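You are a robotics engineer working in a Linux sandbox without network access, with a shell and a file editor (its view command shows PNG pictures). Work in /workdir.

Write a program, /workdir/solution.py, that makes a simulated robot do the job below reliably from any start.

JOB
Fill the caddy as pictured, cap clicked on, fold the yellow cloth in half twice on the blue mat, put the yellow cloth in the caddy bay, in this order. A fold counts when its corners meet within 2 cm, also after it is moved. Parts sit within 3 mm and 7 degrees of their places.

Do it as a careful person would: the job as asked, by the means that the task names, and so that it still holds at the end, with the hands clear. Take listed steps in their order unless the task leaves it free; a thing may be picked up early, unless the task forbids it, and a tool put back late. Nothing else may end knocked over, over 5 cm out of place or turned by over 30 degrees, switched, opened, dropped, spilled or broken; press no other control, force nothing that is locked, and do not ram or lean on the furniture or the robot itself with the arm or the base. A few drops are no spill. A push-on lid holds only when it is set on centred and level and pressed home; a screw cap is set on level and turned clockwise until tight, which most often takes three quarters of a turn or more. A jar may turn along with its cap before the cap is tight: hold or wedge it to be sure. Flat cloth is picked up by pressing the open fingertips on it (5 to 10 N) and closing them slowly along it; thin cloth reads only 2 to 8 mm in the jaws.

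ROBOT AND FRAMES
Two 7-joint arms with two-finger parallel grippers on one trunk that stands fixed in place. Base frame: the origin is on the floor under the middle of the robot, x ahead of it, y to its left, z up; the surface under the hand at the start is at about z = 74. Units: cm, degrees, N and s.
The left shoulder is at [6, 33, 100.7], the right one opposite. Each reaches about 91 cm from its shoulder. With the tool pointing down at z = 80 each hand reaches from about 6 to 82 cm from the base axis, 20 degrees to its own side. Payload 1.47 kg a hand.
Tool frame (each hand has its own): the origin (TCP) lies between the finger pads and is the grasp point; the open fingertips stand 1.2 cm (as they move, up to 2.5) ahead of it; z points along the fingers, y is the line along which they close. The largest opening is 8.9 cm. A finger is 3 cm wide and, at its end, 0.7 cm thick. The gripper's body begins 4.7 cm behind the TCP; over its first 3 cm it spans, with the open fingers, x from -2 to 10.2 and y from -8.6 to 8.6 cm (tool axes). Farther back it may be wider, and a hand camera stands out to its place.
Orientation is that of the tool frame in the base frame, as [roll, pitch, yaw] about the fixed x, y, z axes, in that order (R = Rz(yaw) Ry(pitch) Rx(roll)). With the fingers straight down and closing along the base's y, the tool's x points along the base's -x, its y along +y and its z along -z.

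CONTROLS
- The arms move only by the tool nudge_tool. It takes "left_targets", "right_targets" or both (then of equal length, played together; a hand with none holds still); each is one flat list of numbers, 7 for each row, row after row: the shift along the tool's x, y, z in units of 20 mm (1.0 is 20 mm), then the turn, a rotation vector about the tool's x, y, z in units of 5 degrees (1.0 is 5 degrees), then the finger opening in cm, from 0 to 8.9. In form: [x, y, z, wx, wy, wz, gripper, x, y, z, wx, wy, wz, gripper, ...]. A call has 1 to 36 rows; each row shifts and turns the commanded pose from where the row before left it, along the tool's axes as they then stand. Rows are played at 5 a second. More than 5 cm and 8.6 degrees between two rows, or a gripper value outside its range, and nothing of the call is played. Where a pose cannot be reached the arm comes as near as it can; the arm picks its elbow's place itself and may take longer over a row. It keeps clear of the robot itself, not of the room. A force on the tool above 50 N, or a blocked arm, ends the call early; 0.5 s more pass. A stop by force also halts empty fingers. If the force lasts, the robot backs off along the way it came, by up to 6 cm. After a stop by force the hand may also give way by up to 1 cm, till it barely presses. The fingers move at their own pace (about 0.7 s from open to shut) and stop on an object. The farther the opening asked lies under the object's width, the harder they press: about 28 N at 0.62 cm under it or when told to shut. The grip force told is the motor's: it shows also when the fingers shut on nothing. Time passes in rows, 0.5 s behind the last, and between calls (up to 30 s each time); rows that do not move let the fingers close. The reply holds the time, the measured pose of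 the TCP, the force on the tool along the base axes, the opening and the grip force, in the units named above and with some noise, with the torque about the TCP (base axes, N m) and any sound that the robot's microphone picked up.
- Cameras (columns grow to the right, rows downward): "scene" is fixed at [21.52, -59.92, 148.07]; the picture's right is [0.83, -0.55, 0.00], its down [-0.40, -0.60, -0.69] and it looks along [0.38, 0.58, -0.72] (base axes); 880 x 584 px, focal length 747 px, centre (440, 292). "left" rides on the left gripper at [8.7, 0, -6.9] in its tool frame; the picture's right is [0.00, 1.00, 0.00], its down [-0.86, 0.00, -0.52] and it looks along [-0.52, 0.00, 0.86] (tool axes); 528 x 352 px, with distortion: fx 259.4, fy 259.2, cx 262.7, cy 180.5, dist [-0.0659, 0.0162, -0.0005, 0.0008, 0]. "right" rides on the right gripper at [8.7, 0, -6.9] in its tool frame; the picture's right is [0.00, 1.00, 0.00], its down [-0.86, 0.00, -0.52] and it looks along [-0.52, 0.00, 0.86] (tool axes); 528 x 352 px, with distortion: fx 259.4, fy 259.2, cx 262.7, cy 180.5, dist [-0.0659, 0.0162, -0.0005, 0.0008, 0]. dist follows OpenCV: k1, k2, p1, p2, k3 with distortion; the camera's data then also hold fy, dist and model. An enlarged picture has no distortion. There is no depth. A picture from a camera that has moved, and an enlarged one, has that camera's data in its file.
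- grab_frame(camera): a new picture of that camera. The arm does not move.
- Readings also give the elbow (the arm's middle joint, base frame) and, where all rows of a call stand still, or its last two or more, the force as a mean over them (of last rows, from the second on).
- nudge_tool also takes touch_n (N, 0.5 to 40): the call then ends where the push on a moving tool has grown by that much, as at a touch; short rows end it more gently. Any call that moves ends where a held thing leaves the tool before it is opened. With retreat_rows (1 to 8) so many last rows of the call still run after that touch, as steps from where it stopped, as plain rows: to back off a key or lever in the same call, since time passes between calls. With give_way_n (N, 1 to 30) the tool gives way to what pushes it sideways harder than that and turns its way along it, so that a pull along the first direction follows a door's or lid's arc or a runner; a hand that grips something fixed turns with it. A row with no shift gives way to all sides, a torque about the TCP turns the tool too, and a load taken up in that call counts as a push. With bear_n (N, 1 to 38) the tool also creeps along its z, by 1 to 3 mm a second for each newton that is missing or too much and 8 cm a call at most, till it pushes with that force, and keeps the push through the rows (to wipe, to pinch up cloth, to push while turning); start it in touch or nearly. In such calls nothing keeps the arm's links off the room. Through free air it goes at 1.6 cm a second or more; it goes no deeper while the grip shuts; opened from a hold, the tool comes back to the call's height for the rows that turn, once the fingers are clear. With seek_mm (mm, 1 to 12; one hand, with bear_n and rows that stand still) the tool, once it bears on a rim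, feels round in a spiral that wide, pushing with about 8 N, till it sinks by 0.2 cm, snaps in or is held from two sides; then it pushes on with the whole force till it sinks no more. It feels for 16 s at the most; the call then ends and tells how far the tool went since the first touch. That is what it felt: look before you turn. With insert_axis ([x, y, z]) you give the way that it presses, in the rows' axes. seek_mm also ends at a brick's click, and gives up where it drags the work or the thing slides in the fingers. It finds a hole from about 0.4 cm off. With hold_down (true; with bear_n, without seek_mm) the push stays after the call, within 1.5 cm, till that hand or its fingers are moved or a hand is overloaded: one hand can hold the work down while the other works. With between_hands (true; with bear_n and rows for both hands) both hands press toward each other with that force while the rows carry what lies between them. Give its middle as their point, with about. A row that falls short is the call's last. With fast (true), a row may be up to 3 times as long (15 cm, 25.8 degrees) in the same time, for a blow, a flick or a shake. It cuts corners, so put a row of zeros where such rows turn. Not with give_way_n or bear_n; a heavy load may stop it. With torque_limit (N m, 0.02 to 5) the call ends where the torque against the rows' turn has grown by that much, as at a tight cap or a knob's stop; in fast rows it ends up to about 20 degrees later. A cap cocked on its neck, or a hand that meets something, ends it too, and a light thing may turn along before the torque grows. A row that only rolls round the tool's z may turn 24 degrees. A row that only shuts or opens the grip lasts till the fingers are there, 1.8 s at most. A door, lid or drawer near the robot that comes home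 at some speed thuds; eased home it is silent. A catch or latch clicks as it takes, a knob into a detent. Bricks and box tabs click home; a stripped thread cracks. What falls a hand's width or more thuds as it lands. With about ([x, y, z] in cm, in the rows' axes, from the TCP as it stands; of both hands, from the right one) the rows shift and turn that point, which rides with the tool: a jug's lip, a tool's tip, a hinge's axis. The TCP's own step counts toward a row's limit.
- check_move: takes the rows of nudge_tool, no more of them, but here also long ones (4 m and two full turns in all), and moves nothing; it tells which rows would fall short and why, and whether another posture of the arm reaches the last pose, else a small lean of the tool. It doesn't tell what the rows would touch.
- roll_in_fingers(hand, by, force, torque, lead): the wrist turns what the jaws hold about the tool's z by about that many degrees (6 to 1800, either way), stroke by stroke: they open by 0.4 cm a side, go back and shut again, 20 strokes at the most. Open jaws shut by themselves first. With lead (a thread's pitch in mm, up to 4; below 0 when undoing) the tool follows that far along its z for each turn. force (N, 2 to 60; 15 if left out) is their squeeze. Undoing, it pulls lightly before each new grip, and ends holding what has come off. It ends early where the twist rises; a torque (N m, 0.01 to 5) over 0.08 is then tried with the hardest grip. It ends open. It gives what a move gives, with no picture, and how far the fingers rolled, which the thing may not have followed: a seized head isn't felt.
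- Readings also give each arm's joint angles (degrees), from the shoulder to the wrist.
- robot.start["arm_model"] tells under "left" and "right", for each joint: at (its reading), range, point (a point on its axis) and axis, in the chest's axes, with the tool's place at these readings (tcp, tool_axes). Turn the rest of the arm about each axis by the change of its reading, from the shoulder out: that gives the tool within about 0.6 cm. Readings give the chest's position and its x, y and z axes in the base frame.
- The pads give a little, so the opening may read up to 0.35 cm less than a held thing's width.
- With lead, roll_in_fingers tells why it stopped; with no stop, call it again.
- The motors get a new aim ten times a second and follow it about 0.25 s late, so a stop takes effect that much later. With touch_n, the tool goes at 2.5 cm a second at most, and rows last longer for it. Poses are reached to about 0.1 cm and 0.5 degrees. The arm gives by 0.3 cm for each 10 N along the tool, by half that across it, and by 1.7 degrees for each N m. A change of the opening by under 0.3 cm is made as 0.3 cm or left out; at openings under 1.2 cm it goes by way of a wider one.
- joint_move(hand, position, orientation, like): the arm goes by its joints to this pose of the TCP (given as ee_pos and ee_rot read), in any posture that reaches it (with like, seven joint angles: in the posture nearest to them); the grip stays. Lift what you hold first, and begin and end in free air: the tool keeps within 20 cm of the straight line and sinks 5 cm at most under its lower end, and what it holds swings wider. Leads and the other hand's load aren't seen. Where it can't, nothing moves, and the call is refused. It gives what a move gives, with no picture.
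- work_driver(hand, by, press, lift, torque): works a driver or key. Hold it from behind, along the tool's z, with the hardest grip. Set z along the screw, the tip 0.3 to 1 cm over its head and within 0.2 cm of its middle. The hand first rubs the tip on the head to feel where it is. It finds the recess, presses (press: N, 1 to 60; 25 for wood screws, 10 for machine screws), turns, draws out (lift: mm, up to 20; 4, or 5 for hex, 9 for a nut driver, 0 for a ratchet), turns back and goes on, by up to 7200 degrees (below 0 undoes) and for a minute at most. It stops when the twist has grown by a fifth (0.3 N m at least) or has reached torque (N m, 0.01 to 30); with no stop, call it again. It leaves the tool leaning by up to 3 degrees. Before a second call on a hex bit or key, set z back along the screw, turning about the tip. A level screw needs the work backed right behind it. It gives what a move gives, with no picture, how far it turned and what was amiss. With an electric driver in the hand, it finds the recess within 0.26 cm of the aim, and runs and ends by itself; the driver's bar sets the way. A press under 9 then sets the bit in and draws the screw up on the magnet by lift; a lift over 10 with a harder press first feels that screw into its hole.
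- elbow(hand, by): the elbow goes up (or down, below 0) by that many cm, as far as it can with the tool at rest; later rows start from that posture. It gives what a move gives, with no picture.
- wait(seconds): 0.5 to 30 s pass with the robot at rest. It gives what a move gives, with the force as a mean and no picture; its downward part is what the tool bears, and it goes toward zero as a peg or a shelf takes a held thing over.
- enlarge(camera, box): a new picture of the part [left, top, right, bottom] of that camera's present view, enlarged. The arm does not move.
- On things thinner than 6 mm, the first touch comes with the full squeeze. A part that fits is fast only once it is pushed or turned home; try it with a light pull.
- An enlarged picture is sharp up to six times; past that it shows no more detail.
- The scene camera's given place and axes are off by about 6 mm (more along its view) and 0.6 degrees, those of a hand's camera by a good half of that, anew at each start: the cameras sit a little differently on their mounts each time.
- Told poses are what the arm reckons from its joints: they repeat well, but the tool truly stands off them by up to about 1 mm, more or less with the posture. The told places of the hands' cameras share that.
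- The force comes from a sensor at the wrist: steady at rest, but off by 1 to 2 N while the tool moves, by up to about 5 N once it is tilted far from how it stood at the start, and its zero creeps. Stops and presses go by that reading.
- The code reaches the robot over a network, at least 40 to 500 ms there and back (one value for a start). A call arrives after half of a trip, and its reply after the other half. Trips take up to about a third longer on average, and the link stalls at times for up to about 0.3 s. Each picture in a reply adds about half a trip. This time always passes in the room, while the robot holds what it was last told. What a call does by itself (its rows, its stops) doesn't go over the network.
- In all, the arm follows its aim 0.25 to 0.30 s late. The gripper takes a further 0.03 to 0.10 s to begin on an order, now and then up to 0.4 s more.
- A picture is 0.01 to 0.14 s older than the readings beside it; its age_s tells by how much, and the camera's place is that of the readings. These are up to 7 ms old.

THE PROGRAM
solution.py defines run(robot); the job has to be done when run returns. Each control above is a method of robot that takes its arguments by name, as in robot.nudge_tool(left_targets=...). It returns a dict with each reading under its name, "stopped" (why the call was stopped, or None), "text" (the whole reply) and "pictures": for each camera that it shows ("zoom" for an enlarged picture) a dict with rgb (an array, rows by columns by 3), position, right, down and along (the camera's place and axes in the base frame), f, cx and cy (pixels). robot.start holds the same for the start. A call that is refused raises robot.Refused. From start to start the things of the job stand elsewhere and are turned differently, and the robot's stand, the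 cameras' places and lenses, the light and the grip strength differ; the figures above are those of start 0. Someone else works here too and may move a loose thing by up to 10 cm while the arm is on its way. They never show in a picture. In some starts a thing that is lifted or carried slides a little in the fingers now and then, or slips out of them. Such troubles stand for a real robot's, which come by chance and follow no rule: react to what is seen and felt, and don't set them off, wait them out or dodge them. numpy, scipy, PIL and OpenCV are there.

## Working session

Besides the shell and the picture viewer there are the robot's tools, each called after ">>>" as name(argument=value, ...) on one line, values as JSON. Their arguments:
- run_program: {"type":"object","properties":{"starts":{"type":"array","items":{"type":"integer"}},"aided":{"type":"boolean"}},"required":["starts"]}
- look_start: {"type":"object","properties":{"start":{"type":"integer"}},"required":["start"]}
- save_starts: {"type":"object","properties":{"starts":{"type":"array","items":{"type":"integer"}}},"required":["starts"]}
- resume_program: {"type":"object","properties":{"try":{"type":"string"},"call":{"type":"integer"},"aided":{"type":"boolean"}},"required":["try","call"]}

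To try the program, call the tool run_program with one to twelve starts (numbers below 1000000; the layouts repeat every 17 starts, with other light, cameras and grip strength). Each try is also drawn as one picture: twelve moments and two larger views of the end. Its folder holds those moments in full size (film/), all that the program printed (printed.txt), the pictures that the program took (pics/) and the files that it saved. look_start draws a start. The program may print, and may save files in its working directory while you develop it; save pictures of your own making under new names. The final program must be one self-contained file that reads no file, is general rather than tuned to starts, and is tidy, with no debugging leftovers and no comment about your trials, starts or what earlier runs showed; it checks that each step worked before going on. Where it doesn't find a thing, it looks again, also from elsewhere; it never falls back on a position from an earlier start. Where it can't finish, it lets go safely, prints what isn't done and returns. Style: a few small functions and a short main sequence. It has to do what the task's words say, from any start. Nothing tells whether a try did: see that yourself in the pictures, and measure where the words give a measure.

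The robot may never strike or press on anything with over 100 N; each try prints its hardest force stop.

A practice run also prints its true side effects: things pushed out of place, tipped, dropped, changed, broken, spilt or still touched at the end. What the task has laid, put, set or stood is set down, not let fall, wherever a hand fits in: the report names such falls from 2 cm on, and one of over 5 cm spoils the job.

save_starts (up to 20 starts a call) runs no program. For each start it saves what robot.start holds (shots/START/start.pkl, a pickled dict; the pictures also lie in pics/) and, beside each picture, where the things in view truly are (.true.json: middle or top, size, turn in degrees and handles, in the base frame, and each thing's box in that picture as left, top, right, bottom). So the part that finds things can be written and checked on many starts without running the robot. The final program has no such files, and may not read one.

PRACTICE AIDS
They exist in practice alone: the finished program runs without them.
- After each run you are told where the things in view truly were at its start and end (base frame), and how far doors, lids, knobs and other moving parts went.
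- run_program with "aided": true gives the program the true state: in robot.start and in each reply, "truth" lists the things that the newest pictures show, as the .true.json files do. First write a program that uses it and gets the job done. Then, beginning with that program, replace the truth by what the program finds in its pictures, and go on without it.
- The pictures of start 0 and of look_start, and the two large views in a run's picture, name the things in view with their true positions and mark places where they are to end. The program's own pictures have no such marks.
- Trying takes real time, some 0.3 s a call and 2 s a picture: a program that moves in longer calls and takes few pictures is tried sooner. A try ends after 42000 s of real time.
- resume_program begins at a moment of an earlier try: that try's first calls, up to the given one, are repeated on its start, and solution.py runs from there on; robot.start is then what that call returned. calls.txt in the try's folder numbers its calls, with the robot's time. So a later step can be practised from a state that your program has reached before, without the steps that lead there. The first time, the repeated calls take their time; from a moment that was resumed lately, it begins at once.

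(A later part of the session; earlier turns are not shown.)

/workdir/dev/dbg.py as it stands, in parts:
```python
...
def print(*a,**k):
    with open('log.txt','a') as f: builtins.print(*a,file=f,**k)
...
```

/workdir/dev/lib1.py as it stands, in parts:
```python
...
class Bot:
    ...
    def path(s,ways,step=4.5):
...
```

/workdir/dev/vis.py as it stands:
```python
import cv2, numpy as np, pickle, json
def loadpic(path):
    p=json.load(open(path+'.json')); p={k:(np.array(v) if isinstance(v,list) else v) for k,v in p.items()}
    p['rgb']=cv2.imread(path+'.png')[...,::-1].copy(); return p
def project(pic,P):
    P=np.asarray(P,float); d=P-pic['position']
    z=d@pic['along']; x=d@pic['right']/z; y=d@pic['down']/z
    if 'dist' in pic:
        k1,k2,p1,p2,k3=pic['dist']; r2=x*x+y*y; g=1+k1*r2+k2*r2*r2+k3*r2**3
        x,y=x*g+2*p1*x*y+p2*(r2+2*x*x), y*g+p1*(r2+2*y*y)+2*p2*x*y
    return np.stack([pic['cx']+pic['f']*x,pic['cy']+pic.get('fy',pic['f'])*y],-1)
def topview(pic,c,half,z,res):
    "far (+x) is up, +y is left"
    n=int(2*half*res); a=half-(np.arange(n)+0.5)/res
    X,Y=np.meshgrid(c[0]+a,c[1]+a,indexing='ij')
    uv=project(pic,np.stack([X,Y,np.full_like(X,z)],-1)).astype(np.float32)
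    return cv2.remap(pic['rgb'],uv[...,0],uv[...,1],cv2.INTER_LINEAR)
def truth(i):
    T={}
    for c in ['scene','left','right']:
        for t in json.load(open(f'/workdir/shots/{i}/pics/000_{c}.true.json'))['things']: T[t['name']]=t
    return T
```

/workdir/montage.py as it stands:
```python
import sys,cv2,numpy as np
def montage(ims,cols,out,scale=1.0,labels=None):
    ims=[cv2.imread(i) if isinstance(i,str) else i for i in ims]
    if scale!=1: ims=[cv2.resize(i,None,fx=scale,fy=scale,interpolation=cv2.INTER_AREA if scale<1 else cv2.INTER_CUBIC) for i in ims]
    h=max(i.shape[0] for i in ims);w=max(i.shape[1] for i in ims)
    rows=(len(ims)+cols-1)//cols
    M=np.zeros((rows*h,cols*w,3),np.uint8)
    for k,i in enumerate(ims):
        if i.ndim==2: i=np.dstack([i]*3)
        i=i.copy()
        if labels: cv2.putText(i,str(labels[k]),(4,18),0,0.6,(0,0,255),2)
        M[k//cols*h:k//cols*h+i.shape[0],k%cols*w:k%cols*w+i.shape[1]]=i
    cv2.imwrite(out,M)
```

View /workdir/tmp/m.png

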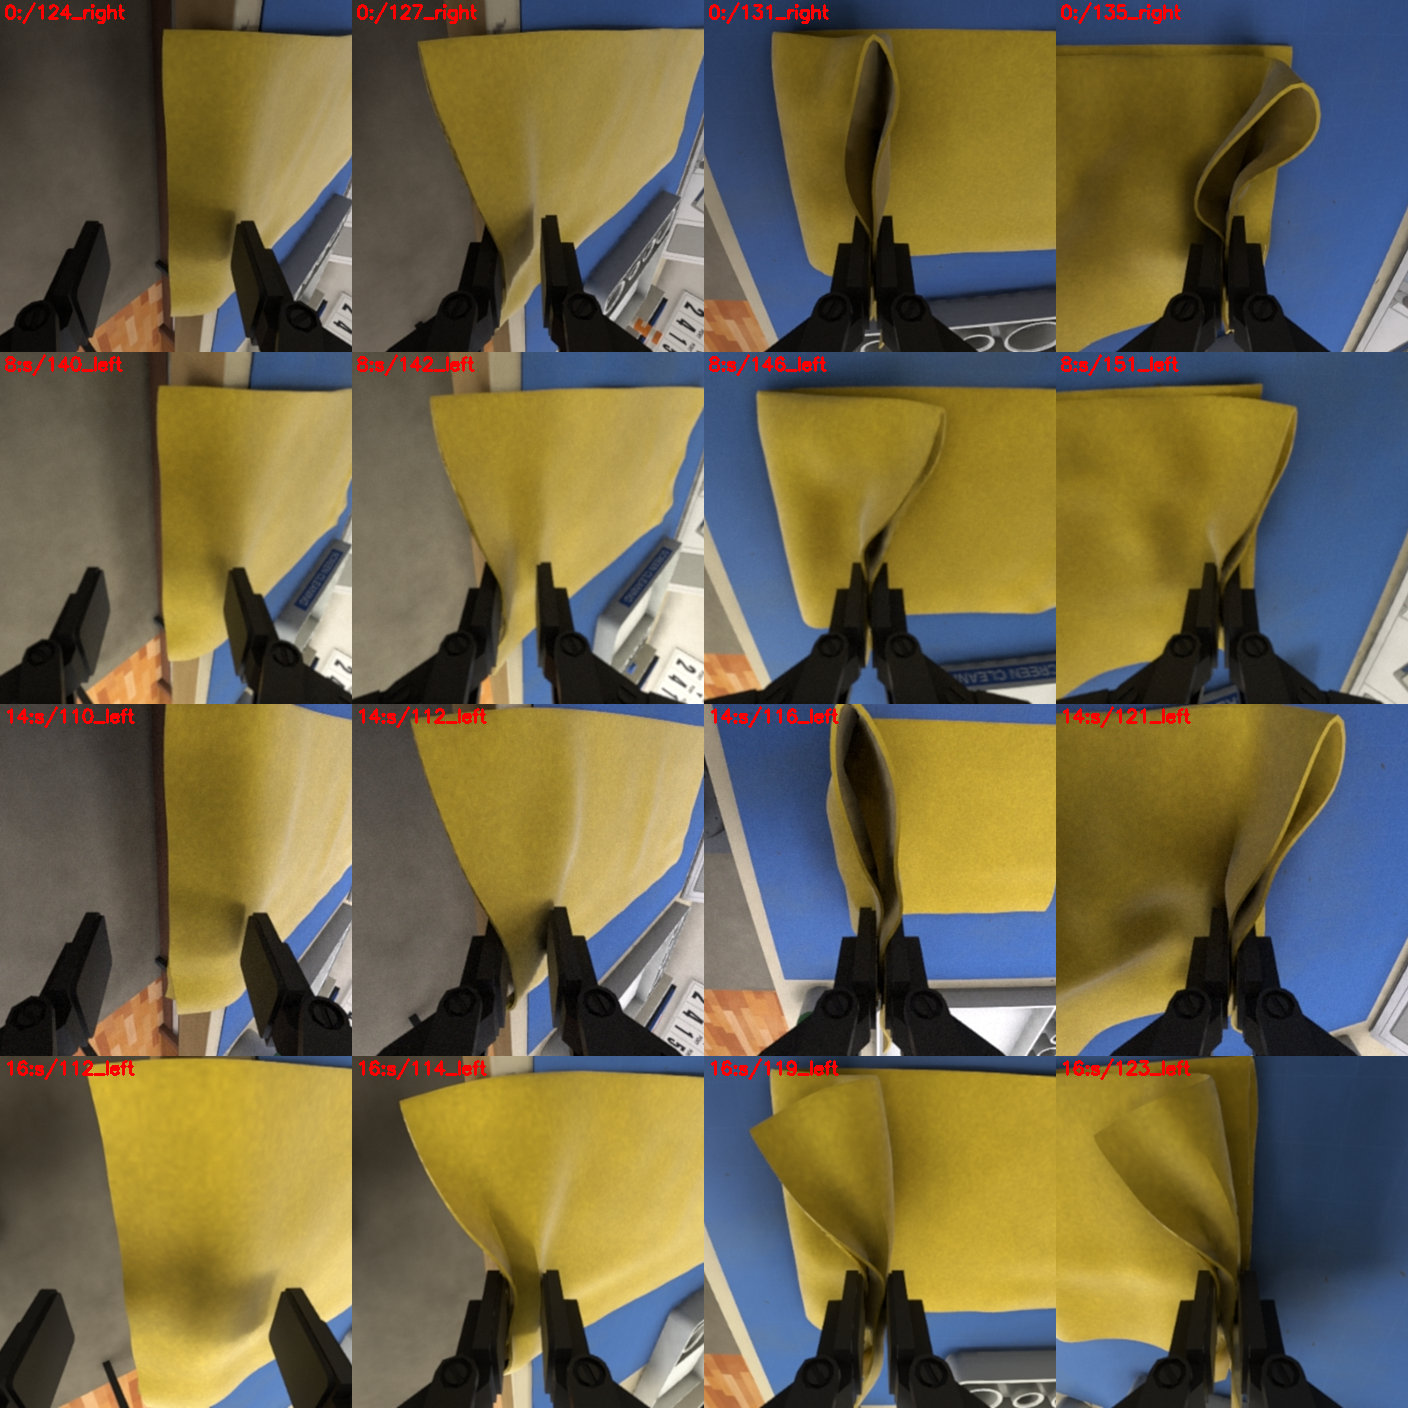

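```bash
cd /workdir && for k in 1 8 11; do echo "== $k"; grep -B5 -A2 UPSET runs/041_start$k/log.txt | sed 's/array//g; s/  */ /g' | sed -E 's/([0-9]\.[0-9])[0-9]{4,}/\1/g; s/Pinch//g; s/spot=//g' | grep -vE 'park' | cut -c1-200; done
cat > dev/seq.py <<'E'
import sys,glob,re; sys.path.insert(0,'/workdir'); sys.path.insert(0,'/workdir/dev')
from vis import *
from montage import montage
# usage: seq.py run starts first cols px [half] [montage cols]: top views of the cloth pictures (first<0: from the end)
run=sys.argv[1]; cols=int(sys.argv[4]); first=int(sys.argv[3]); px=int(sys.argv[5]); half=float(sys.argv[6]) if len(sys.argv)>6 else 19; ims=[];lab=[]
for s in sys.argv[2].split(','):
    d=f'/workdir/runs/{run}_start{s}'; fs=[f for f in sorted(glob.glob(d+'/pics/*.png')) if '/000_' not in f and f.endswith(('left.png','right.png'))]
    log=open(d+'/log.txt').read(); see=re.findall(r'SEE \[\s*(\S+)\s+(\S+?)\s*\]',log)
    ids=re.findall(r'SEE .* #(\d+)',log)
    row=list(zip([fs[int(i)] for i in ids] if ids else fs[7:],see))[first:][:cols]
    for f,c in row: ims.append(topview(loadpic(f[:-4]),np.array(c,float),half,74.2,px/half/2)[:px,:px,::-1].copy()); lab.append(s+':'+f.split('/')[-1][:3])
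    if len(sys.argv)<=7:
        for _ in range(cols-len(row)): ims.append(ims[-1]*0); lab.append('')
montage(ims,int(sys.argv[7]) if len(sys.argv)>7 else cols,'/workdir/tmp/m.png',1,lab)
E
python3 dev/seq.py 041 5,9,1,2 1 5 280 20 5
```

```text
== 1
 SEE [45.91 19.5 ] area 577 w 22.34 d 29.31 full 0.881 turn -3.9 |31.7,31.8,0.1 33.1,13.0,0.2 59.4,7.2,0.2 60.9,28.9,0.2| gap 37.0/37.0 87.8 21:50
SPREAD 90 ((([59.45, 26.71]), yaw=-13.8, lean=([0., 0.])), (([33.2 , 28.93]), yaw=-5.0, lean=([0., 0.]))) (90, 90) 26.3
 pinched l w0.29 f8 Fz8 r w0.00 f22 Fz7 [([-13.6 , 0.12, 0.07]), ([-4.9 , 0.08, -0.21])] |32.3,33.3,0.1 33.0,13.1,0.3 59.6,7.2,0.2 61.0,27.6,0.2| gap 37.8/37.8
 freed l w0.29 f8 Fz0 r w0.00 f22 Fz1
UPSET the cloth is not in the fingers
 SEE [46.34 20.38] area 629 w 23.68 d 29.56 full 0.898 turn -4.7 |32.3,33.3,0.1 33.0,13.1,0.3 59.6,7.2,0.2 61.4,30.5,0.1| gap 37.8/37.8 107.1 21:51
== 8
 SEE [63.53 14.77] area 814 w 29.44 d 29.95 full 0.924 turn 4.7 |47.6,27.9,-0.2 51.7,-0.4,0.3 79.8,1.6,0.2 73.0,28.9,0.1| gap 41.6/41.6 95.8 21:48
SPREAD 180 ((([50.31, 27.1 ]), yaw=93.4, lean=([0., 0.])), (([53.94, 1.03]), yaw=102.5, lean=([0., 0.]))) (90, 90) 26.3
 pinched l w0.00 f21 Fz9 r w0.23 f28 Fz7 [([93.2 , 0.49, 0.13]), ([102.5 , 0.01, 0.41])] |48.9,28.6,0.1 53.2,0.2,0.2 78.7,2.0,0.2 72.1,29.2,0.1| gap 39.9/39.9
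 !! 104.1 stopped in row 3 (left hand): the held thing left the tool; the commanded pose is now the measured one
UPSET stopped in row 3 (left hand): the held thing left the tool; the commanded pose is now the measured one
 SEE [62.53 14.89] area 803 w 29.43 d 29.29 full 0.931 turn 6.0 |47.9,27.8,-2.8 50.1,-0.5,0.3 78.7,2.0,0.2 72.1,29.2,0.1| gap 40.2/40.3 117.6 21:50
== 11
 SEE [63.18 7.55] area 794 w 29.07 d 29.06 full 0.940 turn 2.7 |47.7,21.4,-0.4 50.6,-7.0,0.4 78.5,-6.4,0.2 75.4,21.6,0.2| gap 41.5/41.5 99.0 21:49
SPREAD 180 ((([50.57, 20.1 ]), yaw=96.7, lean=([0., 0.])), (([53.02, -5.69]), yaw=97.0, lean=([0., 0.]))) (90, 90) 25.9
 pinched l w0.00 f20 Fz8 r w0.29 f7 Fz7 [([96.5 , 0.4 , 0.05]), ([96.9 , 0.22, -0.17])] |47.1,21.1,-2.4 52.3,-6.5,0.2 78.3,-5.4,0.2 74.6,23.3,0.2| gap 40.9/41.0
 freed l w0.00 f20 Fz-0 r w0.29 f7 Fz0
UPSET the cloth is not in the fingers
 SEE [62.11 7.82] area 783 w 29.20 d 28.96 full 0.926 turn 5.4 |47.5,20.9,-3.3 49.3,-7.2,0.1 78.1,-5.4,0.2 74.6,23.3,0.3| gap 40.3/40.5 125.5 21:50
```

View /workdir/tmp/m.png

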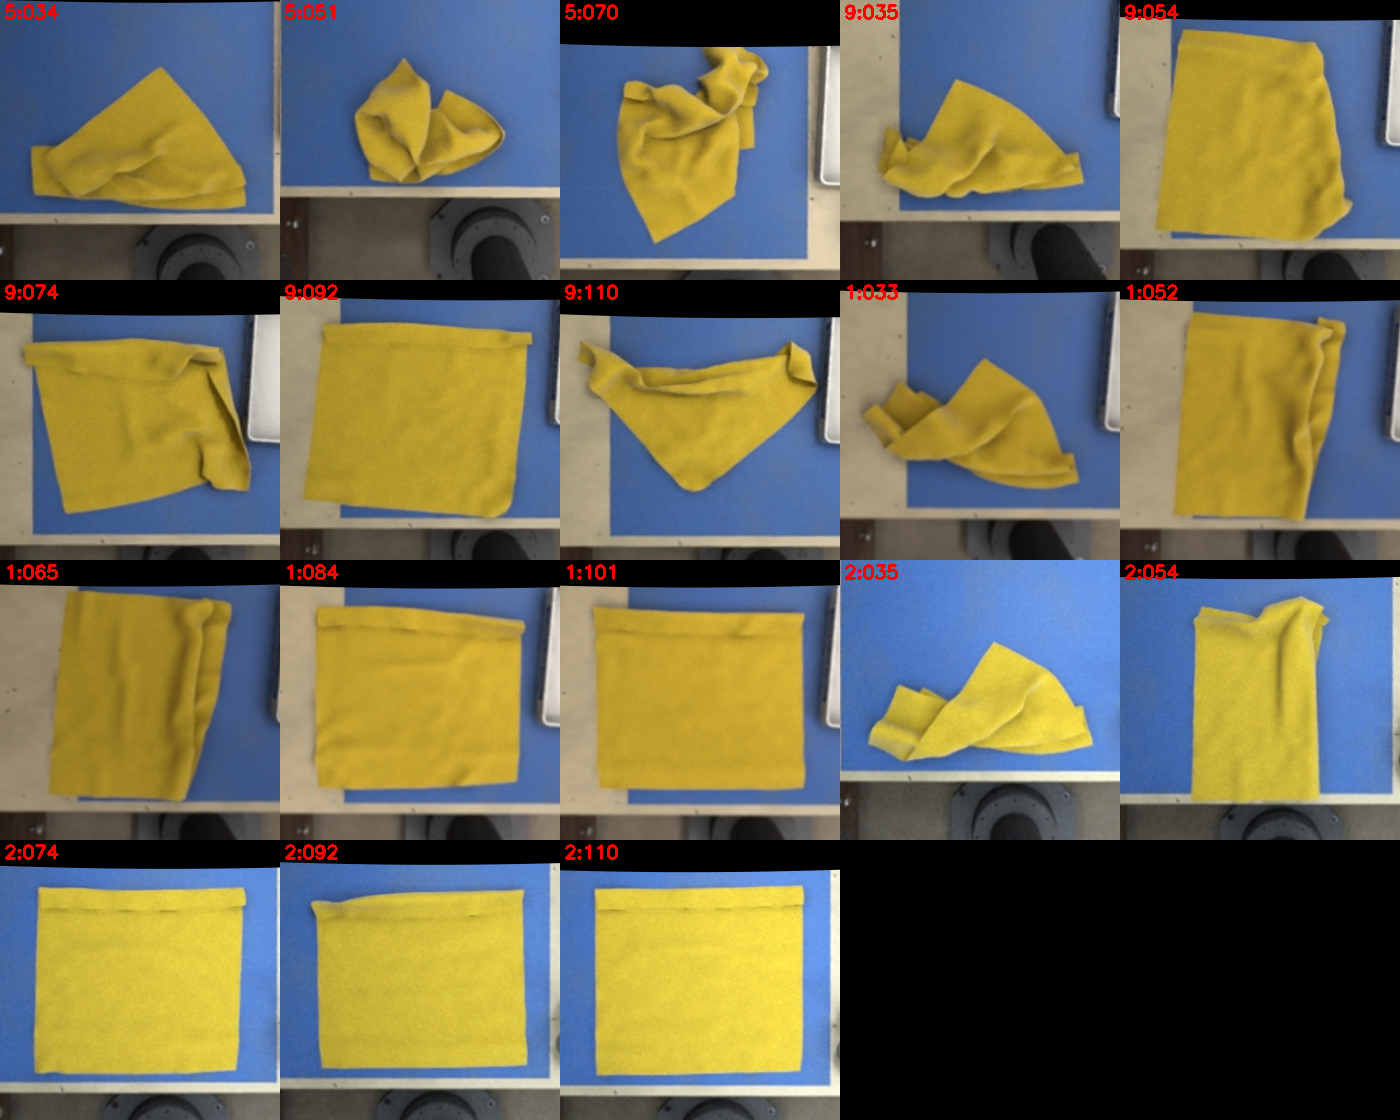

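View /workdir/runs/041_start3/film.png

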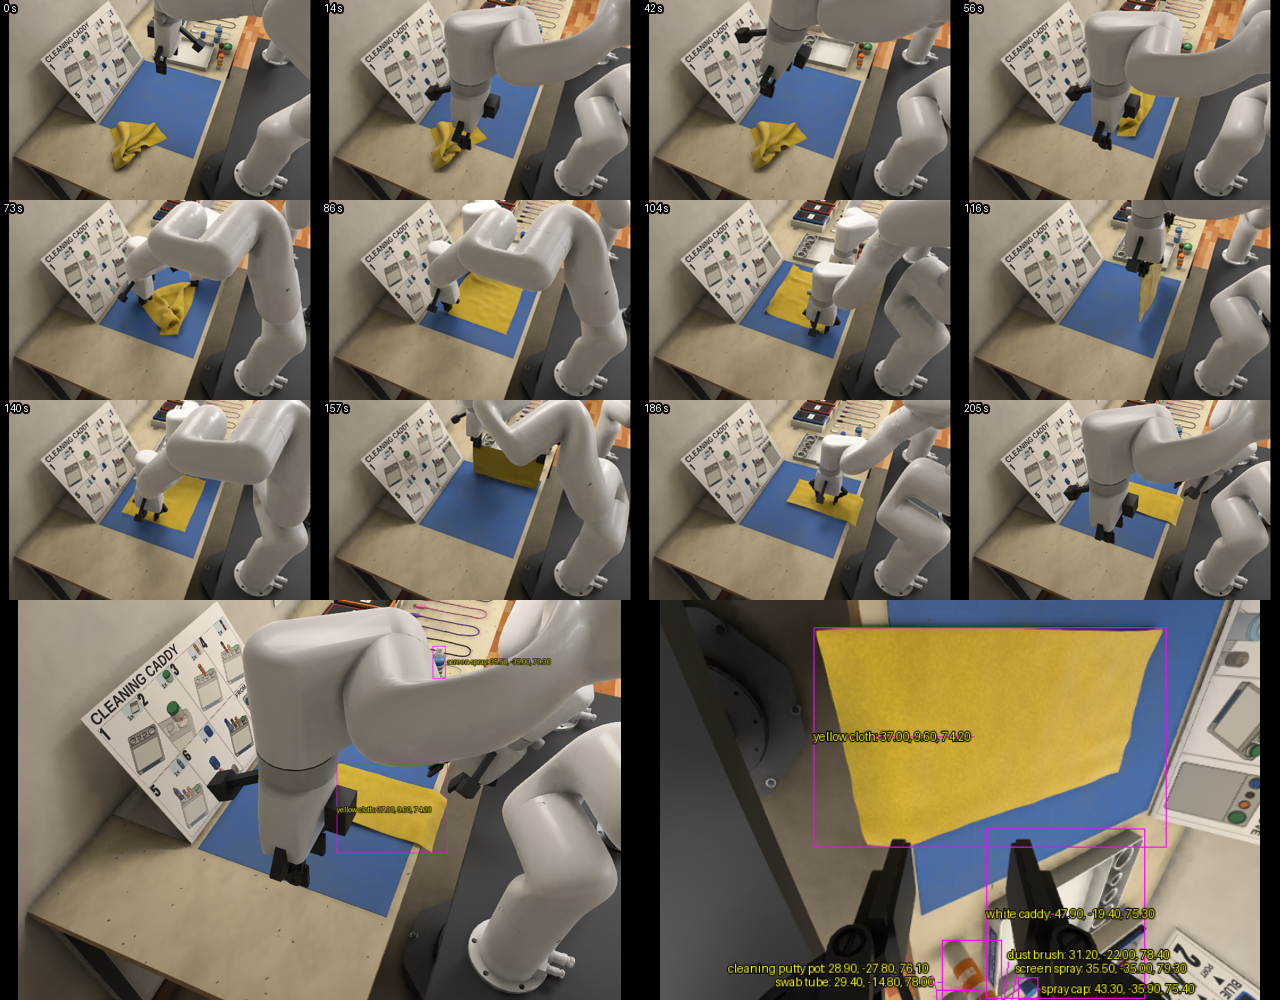

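```bash
cd /workdir && cat > dev/data.py <<'E'
"collects the pictures of the unfolded cloth with its true corners"
import sys,glob,re,pickle; sys.path.insert(0,'/workdir'); sys.path.insert(0,'/workdir/dev')
from vis import *
out=[]
for d in sorted(glob.glob('/workdir/runs/0[3-9]*_start*')):
    try: log=open(d+'/log.txt').read()
    except: continue
    log=re.split('FOLD1',log)[0]
    see=re.findall(r'SEE \[\s*(\S+)\s+(\S+?)\s*\][^|\n]*\|([^|]*)\|',log)
    if not see: continue
    fs=[f for f in sorted(glob.glob(d+'/pics/*.png')) if '/000_' not in f and f.endswith(('left.png','right.png'))]
    first=next((i for i,f in enumerate(fs) if f.endswith('left.png') and i>=6),None)
    if first is None: continue
    for n,(f,(x,y,c)) in enumerate(zip(fs[first:],see)):
        out.append(dict(f=f[:-4],n=n,mid=np.array([x,y],float),c=np.array([p.split(',') for p in c.split()],float),k=int(d.split('start')[1])%17,run=d.split('/')[-1]))
pickle.dump(out,open('/workdir/tmp/data.pkl','wb')); print(len(out),sorted({o['run'][:3] for o in out}))
E
python3 dev/data.py
```

```text
279 ['032', '034', '036', '040', '041']
```

```bash
cd /workdir; ls; ls src dev; wc -l src/*.py; cat src/a_core.py
```

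```text
__pycache__
dev
montage.py
pics
runs
shots
solution.py
src
start0
tmp
dev:
b.sh
data.py
dbg.py
dry.py
e1.py
e10.py
e11.py
e12.py
e13.py
e14.py
e15.py
e16.py
e17.py
e18.py
e19.py
e2.py
e20.py
e3.py
e4.py
e5.py
e6.py
e7.py
e8.py
e9.py
kin.py
last.sh
lastn.sh
lib0.py
lib1.py
lib2.py
lib3.py
lib4.py
lib5.py
m1.py
m2.py
m3.py
mk.sh
mock.py
mon.py
old_d_cloth.txt
old_d_cloth2.txt
seq.py
tab.py
v.py
vis.py
x.sh
x0.py
x1.py
x2.py

src:
a_core.py
b_find.py
c_fill.py
d_cloth.py
  271 src/a_core.py
  238 src/b_find.py
  270 src/c_fill.py
  325 src/d_cloth.py
 1104 total
"""Fill the cleaning caddy, fold the yellow cloth twice on the blue mat and lay it in the caddy's bay.

Units are cm, degrees and N, in the base frame.  A hand's attitude is a yaw (where its camera side
points) and a lean (a level vector, in degrees, toward which the fingertips swing out).
"""
from collections import namedtuple

import cv2
import numpy as np
from scipy.ndimage import gaussian_filter1d, minimum_filter1d
from scipy.optimize import least_squares
from scipy.spatial.transform import Rotation

TABLE = 74.0
HANDS = ("left", "right")
SHOULDER = {"left": np.array([6, 33, 100.7]), "right": np.array([6, -33, 100.7])}
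WRIST_BACK, WRIST_REACH = 24, 68.5
OPEN, GIVE = 8.9, 0.042
CARRY = TABLE + 19
PARK = {"left": np.array([35, 46, 104.0]), "right": np.array([42, -24, 104.0])}
CAMERA, CLEAR_SIGHT = np.array([8.7, 0, -6.9]), np.array([-0.33, 0, 0.944])
UPRIGHT = np.zeros(2)
AHEAD, LEFT = np.array([1.0, 0]), np.array([0, 1.0])


class Stuck(Exception):
    """A step could not be finished."""


class Upset(Exception):
    """A move was cut short by a knock, a slip or the arm's reach."""


# ---------------------------------------------------------------- geometry

def at(xy, z):
    return np.array([xy[0], xy[1], z], float)


def length(v):
    return np.linalg.norm(v, axis=-1)


def unit(v):
    return v / np.maximum(length(v), 1e-9)[..., None]


def angle(v):
    return np.degrees(np.arctan2(v[1], v[0]))


def heading(degrees):
    return np.stack([np.cos(np.radians(degrees)), np.sin(np.radians(degrees))], -1)


def wrap(degrees):
    return (degrees + 180) % 360 - 180


def across(v):
    """The level vector turned a quarter turn to the left."""
    return np.stack([-v[..., 1], v[..., 0]], -1)


def placed(points, pose):
    """Points given in a frame that stands at pose (x, y, yaw), in the base frame."""
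    out = np.array(points, float)
    ahead = heading(pose[2])
    out[..., :2] = pose[:2] + out[..., :1] * ahead + out[..., 1:2] * across(ahead)
    return out


def tool_axes(yaw, lean):
    swing = Rotation.from_rotvec([lean[1], -lean[0], 0], degrees=True)
    return (swing * Rotation.from_euler("xyz", [180, 0, yaw], degrees=True)).as_matrix()


def attitude(axes):
    """The yaw and lean of these tool axes."""
    lean = unit(axes[:2, 2]) * np.degrees(np.arccos(np.clip(-axes[2, 2], -1, 1)))
    return -angle((tool_axes(0, lean).T @ axes)[:, 0]), lean


def fingertip(opening):
    """How far the fingertips stand ahead of the TCP."""
    return 5.5 * np.sqrt(1 - ((opening / 2 - 0.9) / 5.5) ** 2) - 3


def reaches(hand, point, lean):
    wrist = point - WRIST_BACK * tool_axes(0, lean)[:, 2] - SHOULDER[hand]
    return length(wrist) <= WRIST_REACH


def lean_to_reach(hand, point, axis=None, lean=UPRIGHT):
    """This lean with the least added (along axis, else away from the shoulder) that brings the point within reach."""
    outward = unit(point[:2] - SHOULDER[hand][:2])
    axis = outward if axis is None else axis * np.sign(axis @ outward)
    return lean + axis * next((tilt for tilt in range(40) if reaches(hand, point, lean + axis * tilt)), 40)


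# ---------------------------------------------------------------- pictures

class Shot:
    """A picture with its camera; mount (3 shifts, 3 turns) corrects the camera's told place."""

    def __init__(self, picture, mount):
        self.picture = picture
        self.rgb = np.ascontiguousarray(picture["rgb"], np.float32)
        self.remount(mount)

    def remount(self, mount):
        axes = np.array([self.picture[name] for name in ("right", "down", "along")], float)
        self.eye = np.array(self.picture["position"], float) + mount[:3] @ axes
        self.axes = Rotation.from_rotvec(mount[3:], degrees=True).as_matrix() @ axes

    def pixel(self, points):
        seen = (points - self.eye) @ self.axes.T
        x, y = np.moveaxis(np.clip(seen[..., :2] / np.maximum(seen[..., 2:], 0.1), -1.6, 1.6), -1, 0)
        k1, k2, p1, p2, k3 = self.picture.get("dist", [0] * 5)
        r2 = x * x + y * y
        gain = 1 + r2 * (k1 + r2 * (k2 + r2 * k3))
        x, y = (x * gain + 2 * p1 * x * y + p2 * (r2 + 2 * x * x),
                y * gain + 2 * p2 * x * y + p1 * (r2 + 2 * y * y))
        f = self.picture["f"]
        return np.stack([self.picture["cx"] + f * x, self.picture["cy"] + self.picture.get("fy", f) * y], -1)

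    def colour(self, points):
        """The colours at these points; black outside the picture."""
        pixels = self.pixel(points).astype(np.float32).reshape(-1, 2)
        padded = np.resize(pixels, (len(pixels) // 1000 + 1, 1000, 2))
        colours = cv2.remap(self.rgb, padded, None, cv2.INTER_LINEAR).reshape(-1, 3)
        return colours[:len(pixels)].reshape(points.shape)


def grid(centre, half, step, z):
    """Points on a level square, indexed by x, then y."""
    offsets = np.arange(-half, half + step / 2, step)
    x, y = np.meshgrid(centre[0] + offsets, centre[1] + offsets, indexing="ij")
    return np.stack([x, y, np.full_like(x, z)], -1)


def has_colour(rgb, hue, spread, saturation):
    hsv = cv2.cvtColor(np.ascontiguousarray(rgb, np.float32).reshape(-1, 1, 3), cv2.COLOR_RGB2HSV).reshape(rgb.shape)
    return (abs(wrap(hsv[..., 0] - hue)) < spread) & (hsv[..., 1] > saturation) & (hsv[..., 2] > 30)


# ---------------------------------------------------------------- arms

class Arms:
    """Moves the hands through waypoints: dicts with any of p, xy, z, yaw, lean and grip."""

    FIELDS = {"p": slice(0, 3), "xy": slice(0, 2), "z": 2, "yaw": 3, "lean": slice(4, 6), "grip": 6}

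    def __init__(self, robot):
        self.robot, self.reply = robot, robot.start
        self.grip = {hand: min(self.width(hand), OPEN) for hand in HANDS}
        self.mount = {hand: np.zeros(6) for hand in HANDS}
        self.aimed = {}

    def position(self, hand):
        return np.array(self.reply[hand + "_ee_pos"], float)

    def width(self, hand):
        return self.reply[hand + "_gripper_width"]

    def force(self, hand):
        return np.array(self.reply[hand + "_wrist_force"], float)

    def state(self, hand):
        """x, y, z, yaw, lean (2) and grip that the next row starts from."""
        if hand in self.aimed:
            return self.aimed[hand].copy()
        yaw, lean = attitude(Rotation.from_euler("xyz", self.reply[hand + "_ee_rot"], degrees=True).as_matrix())
        wound = self.reply[hand + "_joint angles"][6] * (1 if hand == "left" else -1)
        wound += angle(self.position(hand) - SHOULDER[hand])
        return np.r_[self.position(hand), wound + wrap(yaw - wound), lean, self.grip[hand]]

    def _path(self, ways, step):
        now = {hand: self.state(hand) for hand in ways}
        path = {hand: [] for hand in ways}
        for waypoints in zip(*ways.values()):
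            goal = {hand: now[hand].copy() for hand in ways}
            for hand, waypoint in zip(ways, waypoints):
                for name, value in waypoint.items():
                    goal[hand][self.FIELDS[name]] = value
            gaps = [goal[hand] - now[hand] for hand in ways]
            count = int(max(max(length(gap[:3]) / step, length(gap[3:6]) / 7.8) for gap in gaps)) + 1
            for hand in ways:
                states = np.linspace(now[hand], goal[hand], count + 1)[1:]
                states[:, 6] = goal[hand][6]
                path[hand] += list(states)
            now = goal
        return path

    def _rows(self, hand, states):
        rows, before = [], self.state(hand)
        for state in states:
            axes = tool_axes(before[3], before[4:6])
            turn = Rotation.from_matrix(axes.T @ tool_axes(state[3], state[4:6])).as_rotvec(degrees=True)
            rows += [*(state[:3] - before[:3]) @ axes / 2, *turn / 5, state[6]]
            before = state
        return [float(number) for number in rows]

    def move(self, ways, step=4.5, **options):
        """Plays the hands' waypoints together; False if a touch that was asked for ended the move."""
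        path = self._path(ways, step)
        for first in range(0, len(next(iter(path.values()))), 36):
            piece = {hand: states[first:first + 36] for hand, states in path.items()}
            rows = {hand + "_targets": self._rows(hand, states) for hand, states in piece.items()}
            self.reply = self.robot.nudge_tool(**rows, **options)
            for hand, states in piece.items():
                self.grip[hand], self.aimed[hand] = states[-1][6], states[-1]
                pressing = length(self.force(hand)) > 4 and length(self.position(hand) - states[-1][:3]) < 3
                if self.reply["stopped"] or "bear_n" in options or not pressing:
                    del self.aimed[hand]
                if "bear_n" in options and not self.reply["stopped"]:
                    self.aimed[hand] = self.state(hand) - np.eye(7)[2] * GIVE * options["bear_n"]
            if self.reply["stopped"]:
                if "touch_n" in options and "as much as was asked" in self.reply["stopped"]:
                    return False
                raise Upset(self.reply["stopped"])
            if "out of reach" in self.reply["text"] and any(length(self.position(hand) - piece[hand][-1][:3]) > 3 for hand in piece):
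                raise Upset("a hand fell short")
        return True

    def go(self, hand, *waypoints, **options):
        return self.move({hand: waypoints}, **options)

    def can(self, ways):
        """Whether the hands would get through these waypoints."""
        rows = {hand + "_targets": self._rows(hand, states) for hand, states in self._path(ways, 4.5).items()}
        return "fall short" not in self.robot.check_move(**rows)["text"]

    def unwind(self, hand, point, yaw):
        """Goes to the point with the elbow up and the wrist in the middle of its range."""
        side = 1 if hand == "left" else -1
        swing = -side * float(angle(point - SHOULDER[hand]))
        self.aimed.pop(hand, None)
        self.reply = self.robot.joint_move(hand=hand, position=[float(v) for v in point], orientation=[180, 0, yaw],
                                           like=[swing, 0, 0, 115, 0, 65, swing + side * yaw])

    def look(self, hand):
        return Shot(self.robot.grab_frame(camera=hand)["pictures"][hand], self.mount[hand])

    def look_at(self, hand, xy, distance=44, yaw=0):
        """A picture from that far off, with xy in the middle of what the fingers leave free."""
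        for tilt in range(45):
            lean = heading(yaw) * 15 + unit(xy - SHOULDER[hand][:2]) * tilt
            point = at(xy, TABLE) - tool_axes(yaw, lean) @ (CAMERA + distance * CLEAR_SIGHT)
            if reaches(hand, point, lean):
                break
        self.rise(hand)
        self.go(hand, dict(p=point, yaw=yaw, lean=lean, grip=OPEN))
        return self.look(hand)

    def above(self, hand, z):
        """The waypoint over the hand's place, at least this high."""
        point = at(self.position(hand), max(self.position(hand)[2], z))
        return dict(p=point, lean=lean_to_reach(hand, point, lean=self.state(hand)[4:6]))

    def rise(self, hand):
        if self.position(hand)[2] < CARRY - 1:
            self.go(hand, self.above(hand, CARRY))

    def park(self, hand):
        self.rise(hand)
        if length(self.position(hand) - PARK[hand]) > 1:
            self.go(hand, dict(p=PARK[hand], yaw=0, lean=UPRIGHT, grip=OPEN))
            print("  park", hand, self.reply[hand + "_joint angles"], self.reply["time"])
            if abs(self.reply[hand + "_joint angles"][2]) > 15:
                self.unwind(hand, PARK[hand], 0)
```

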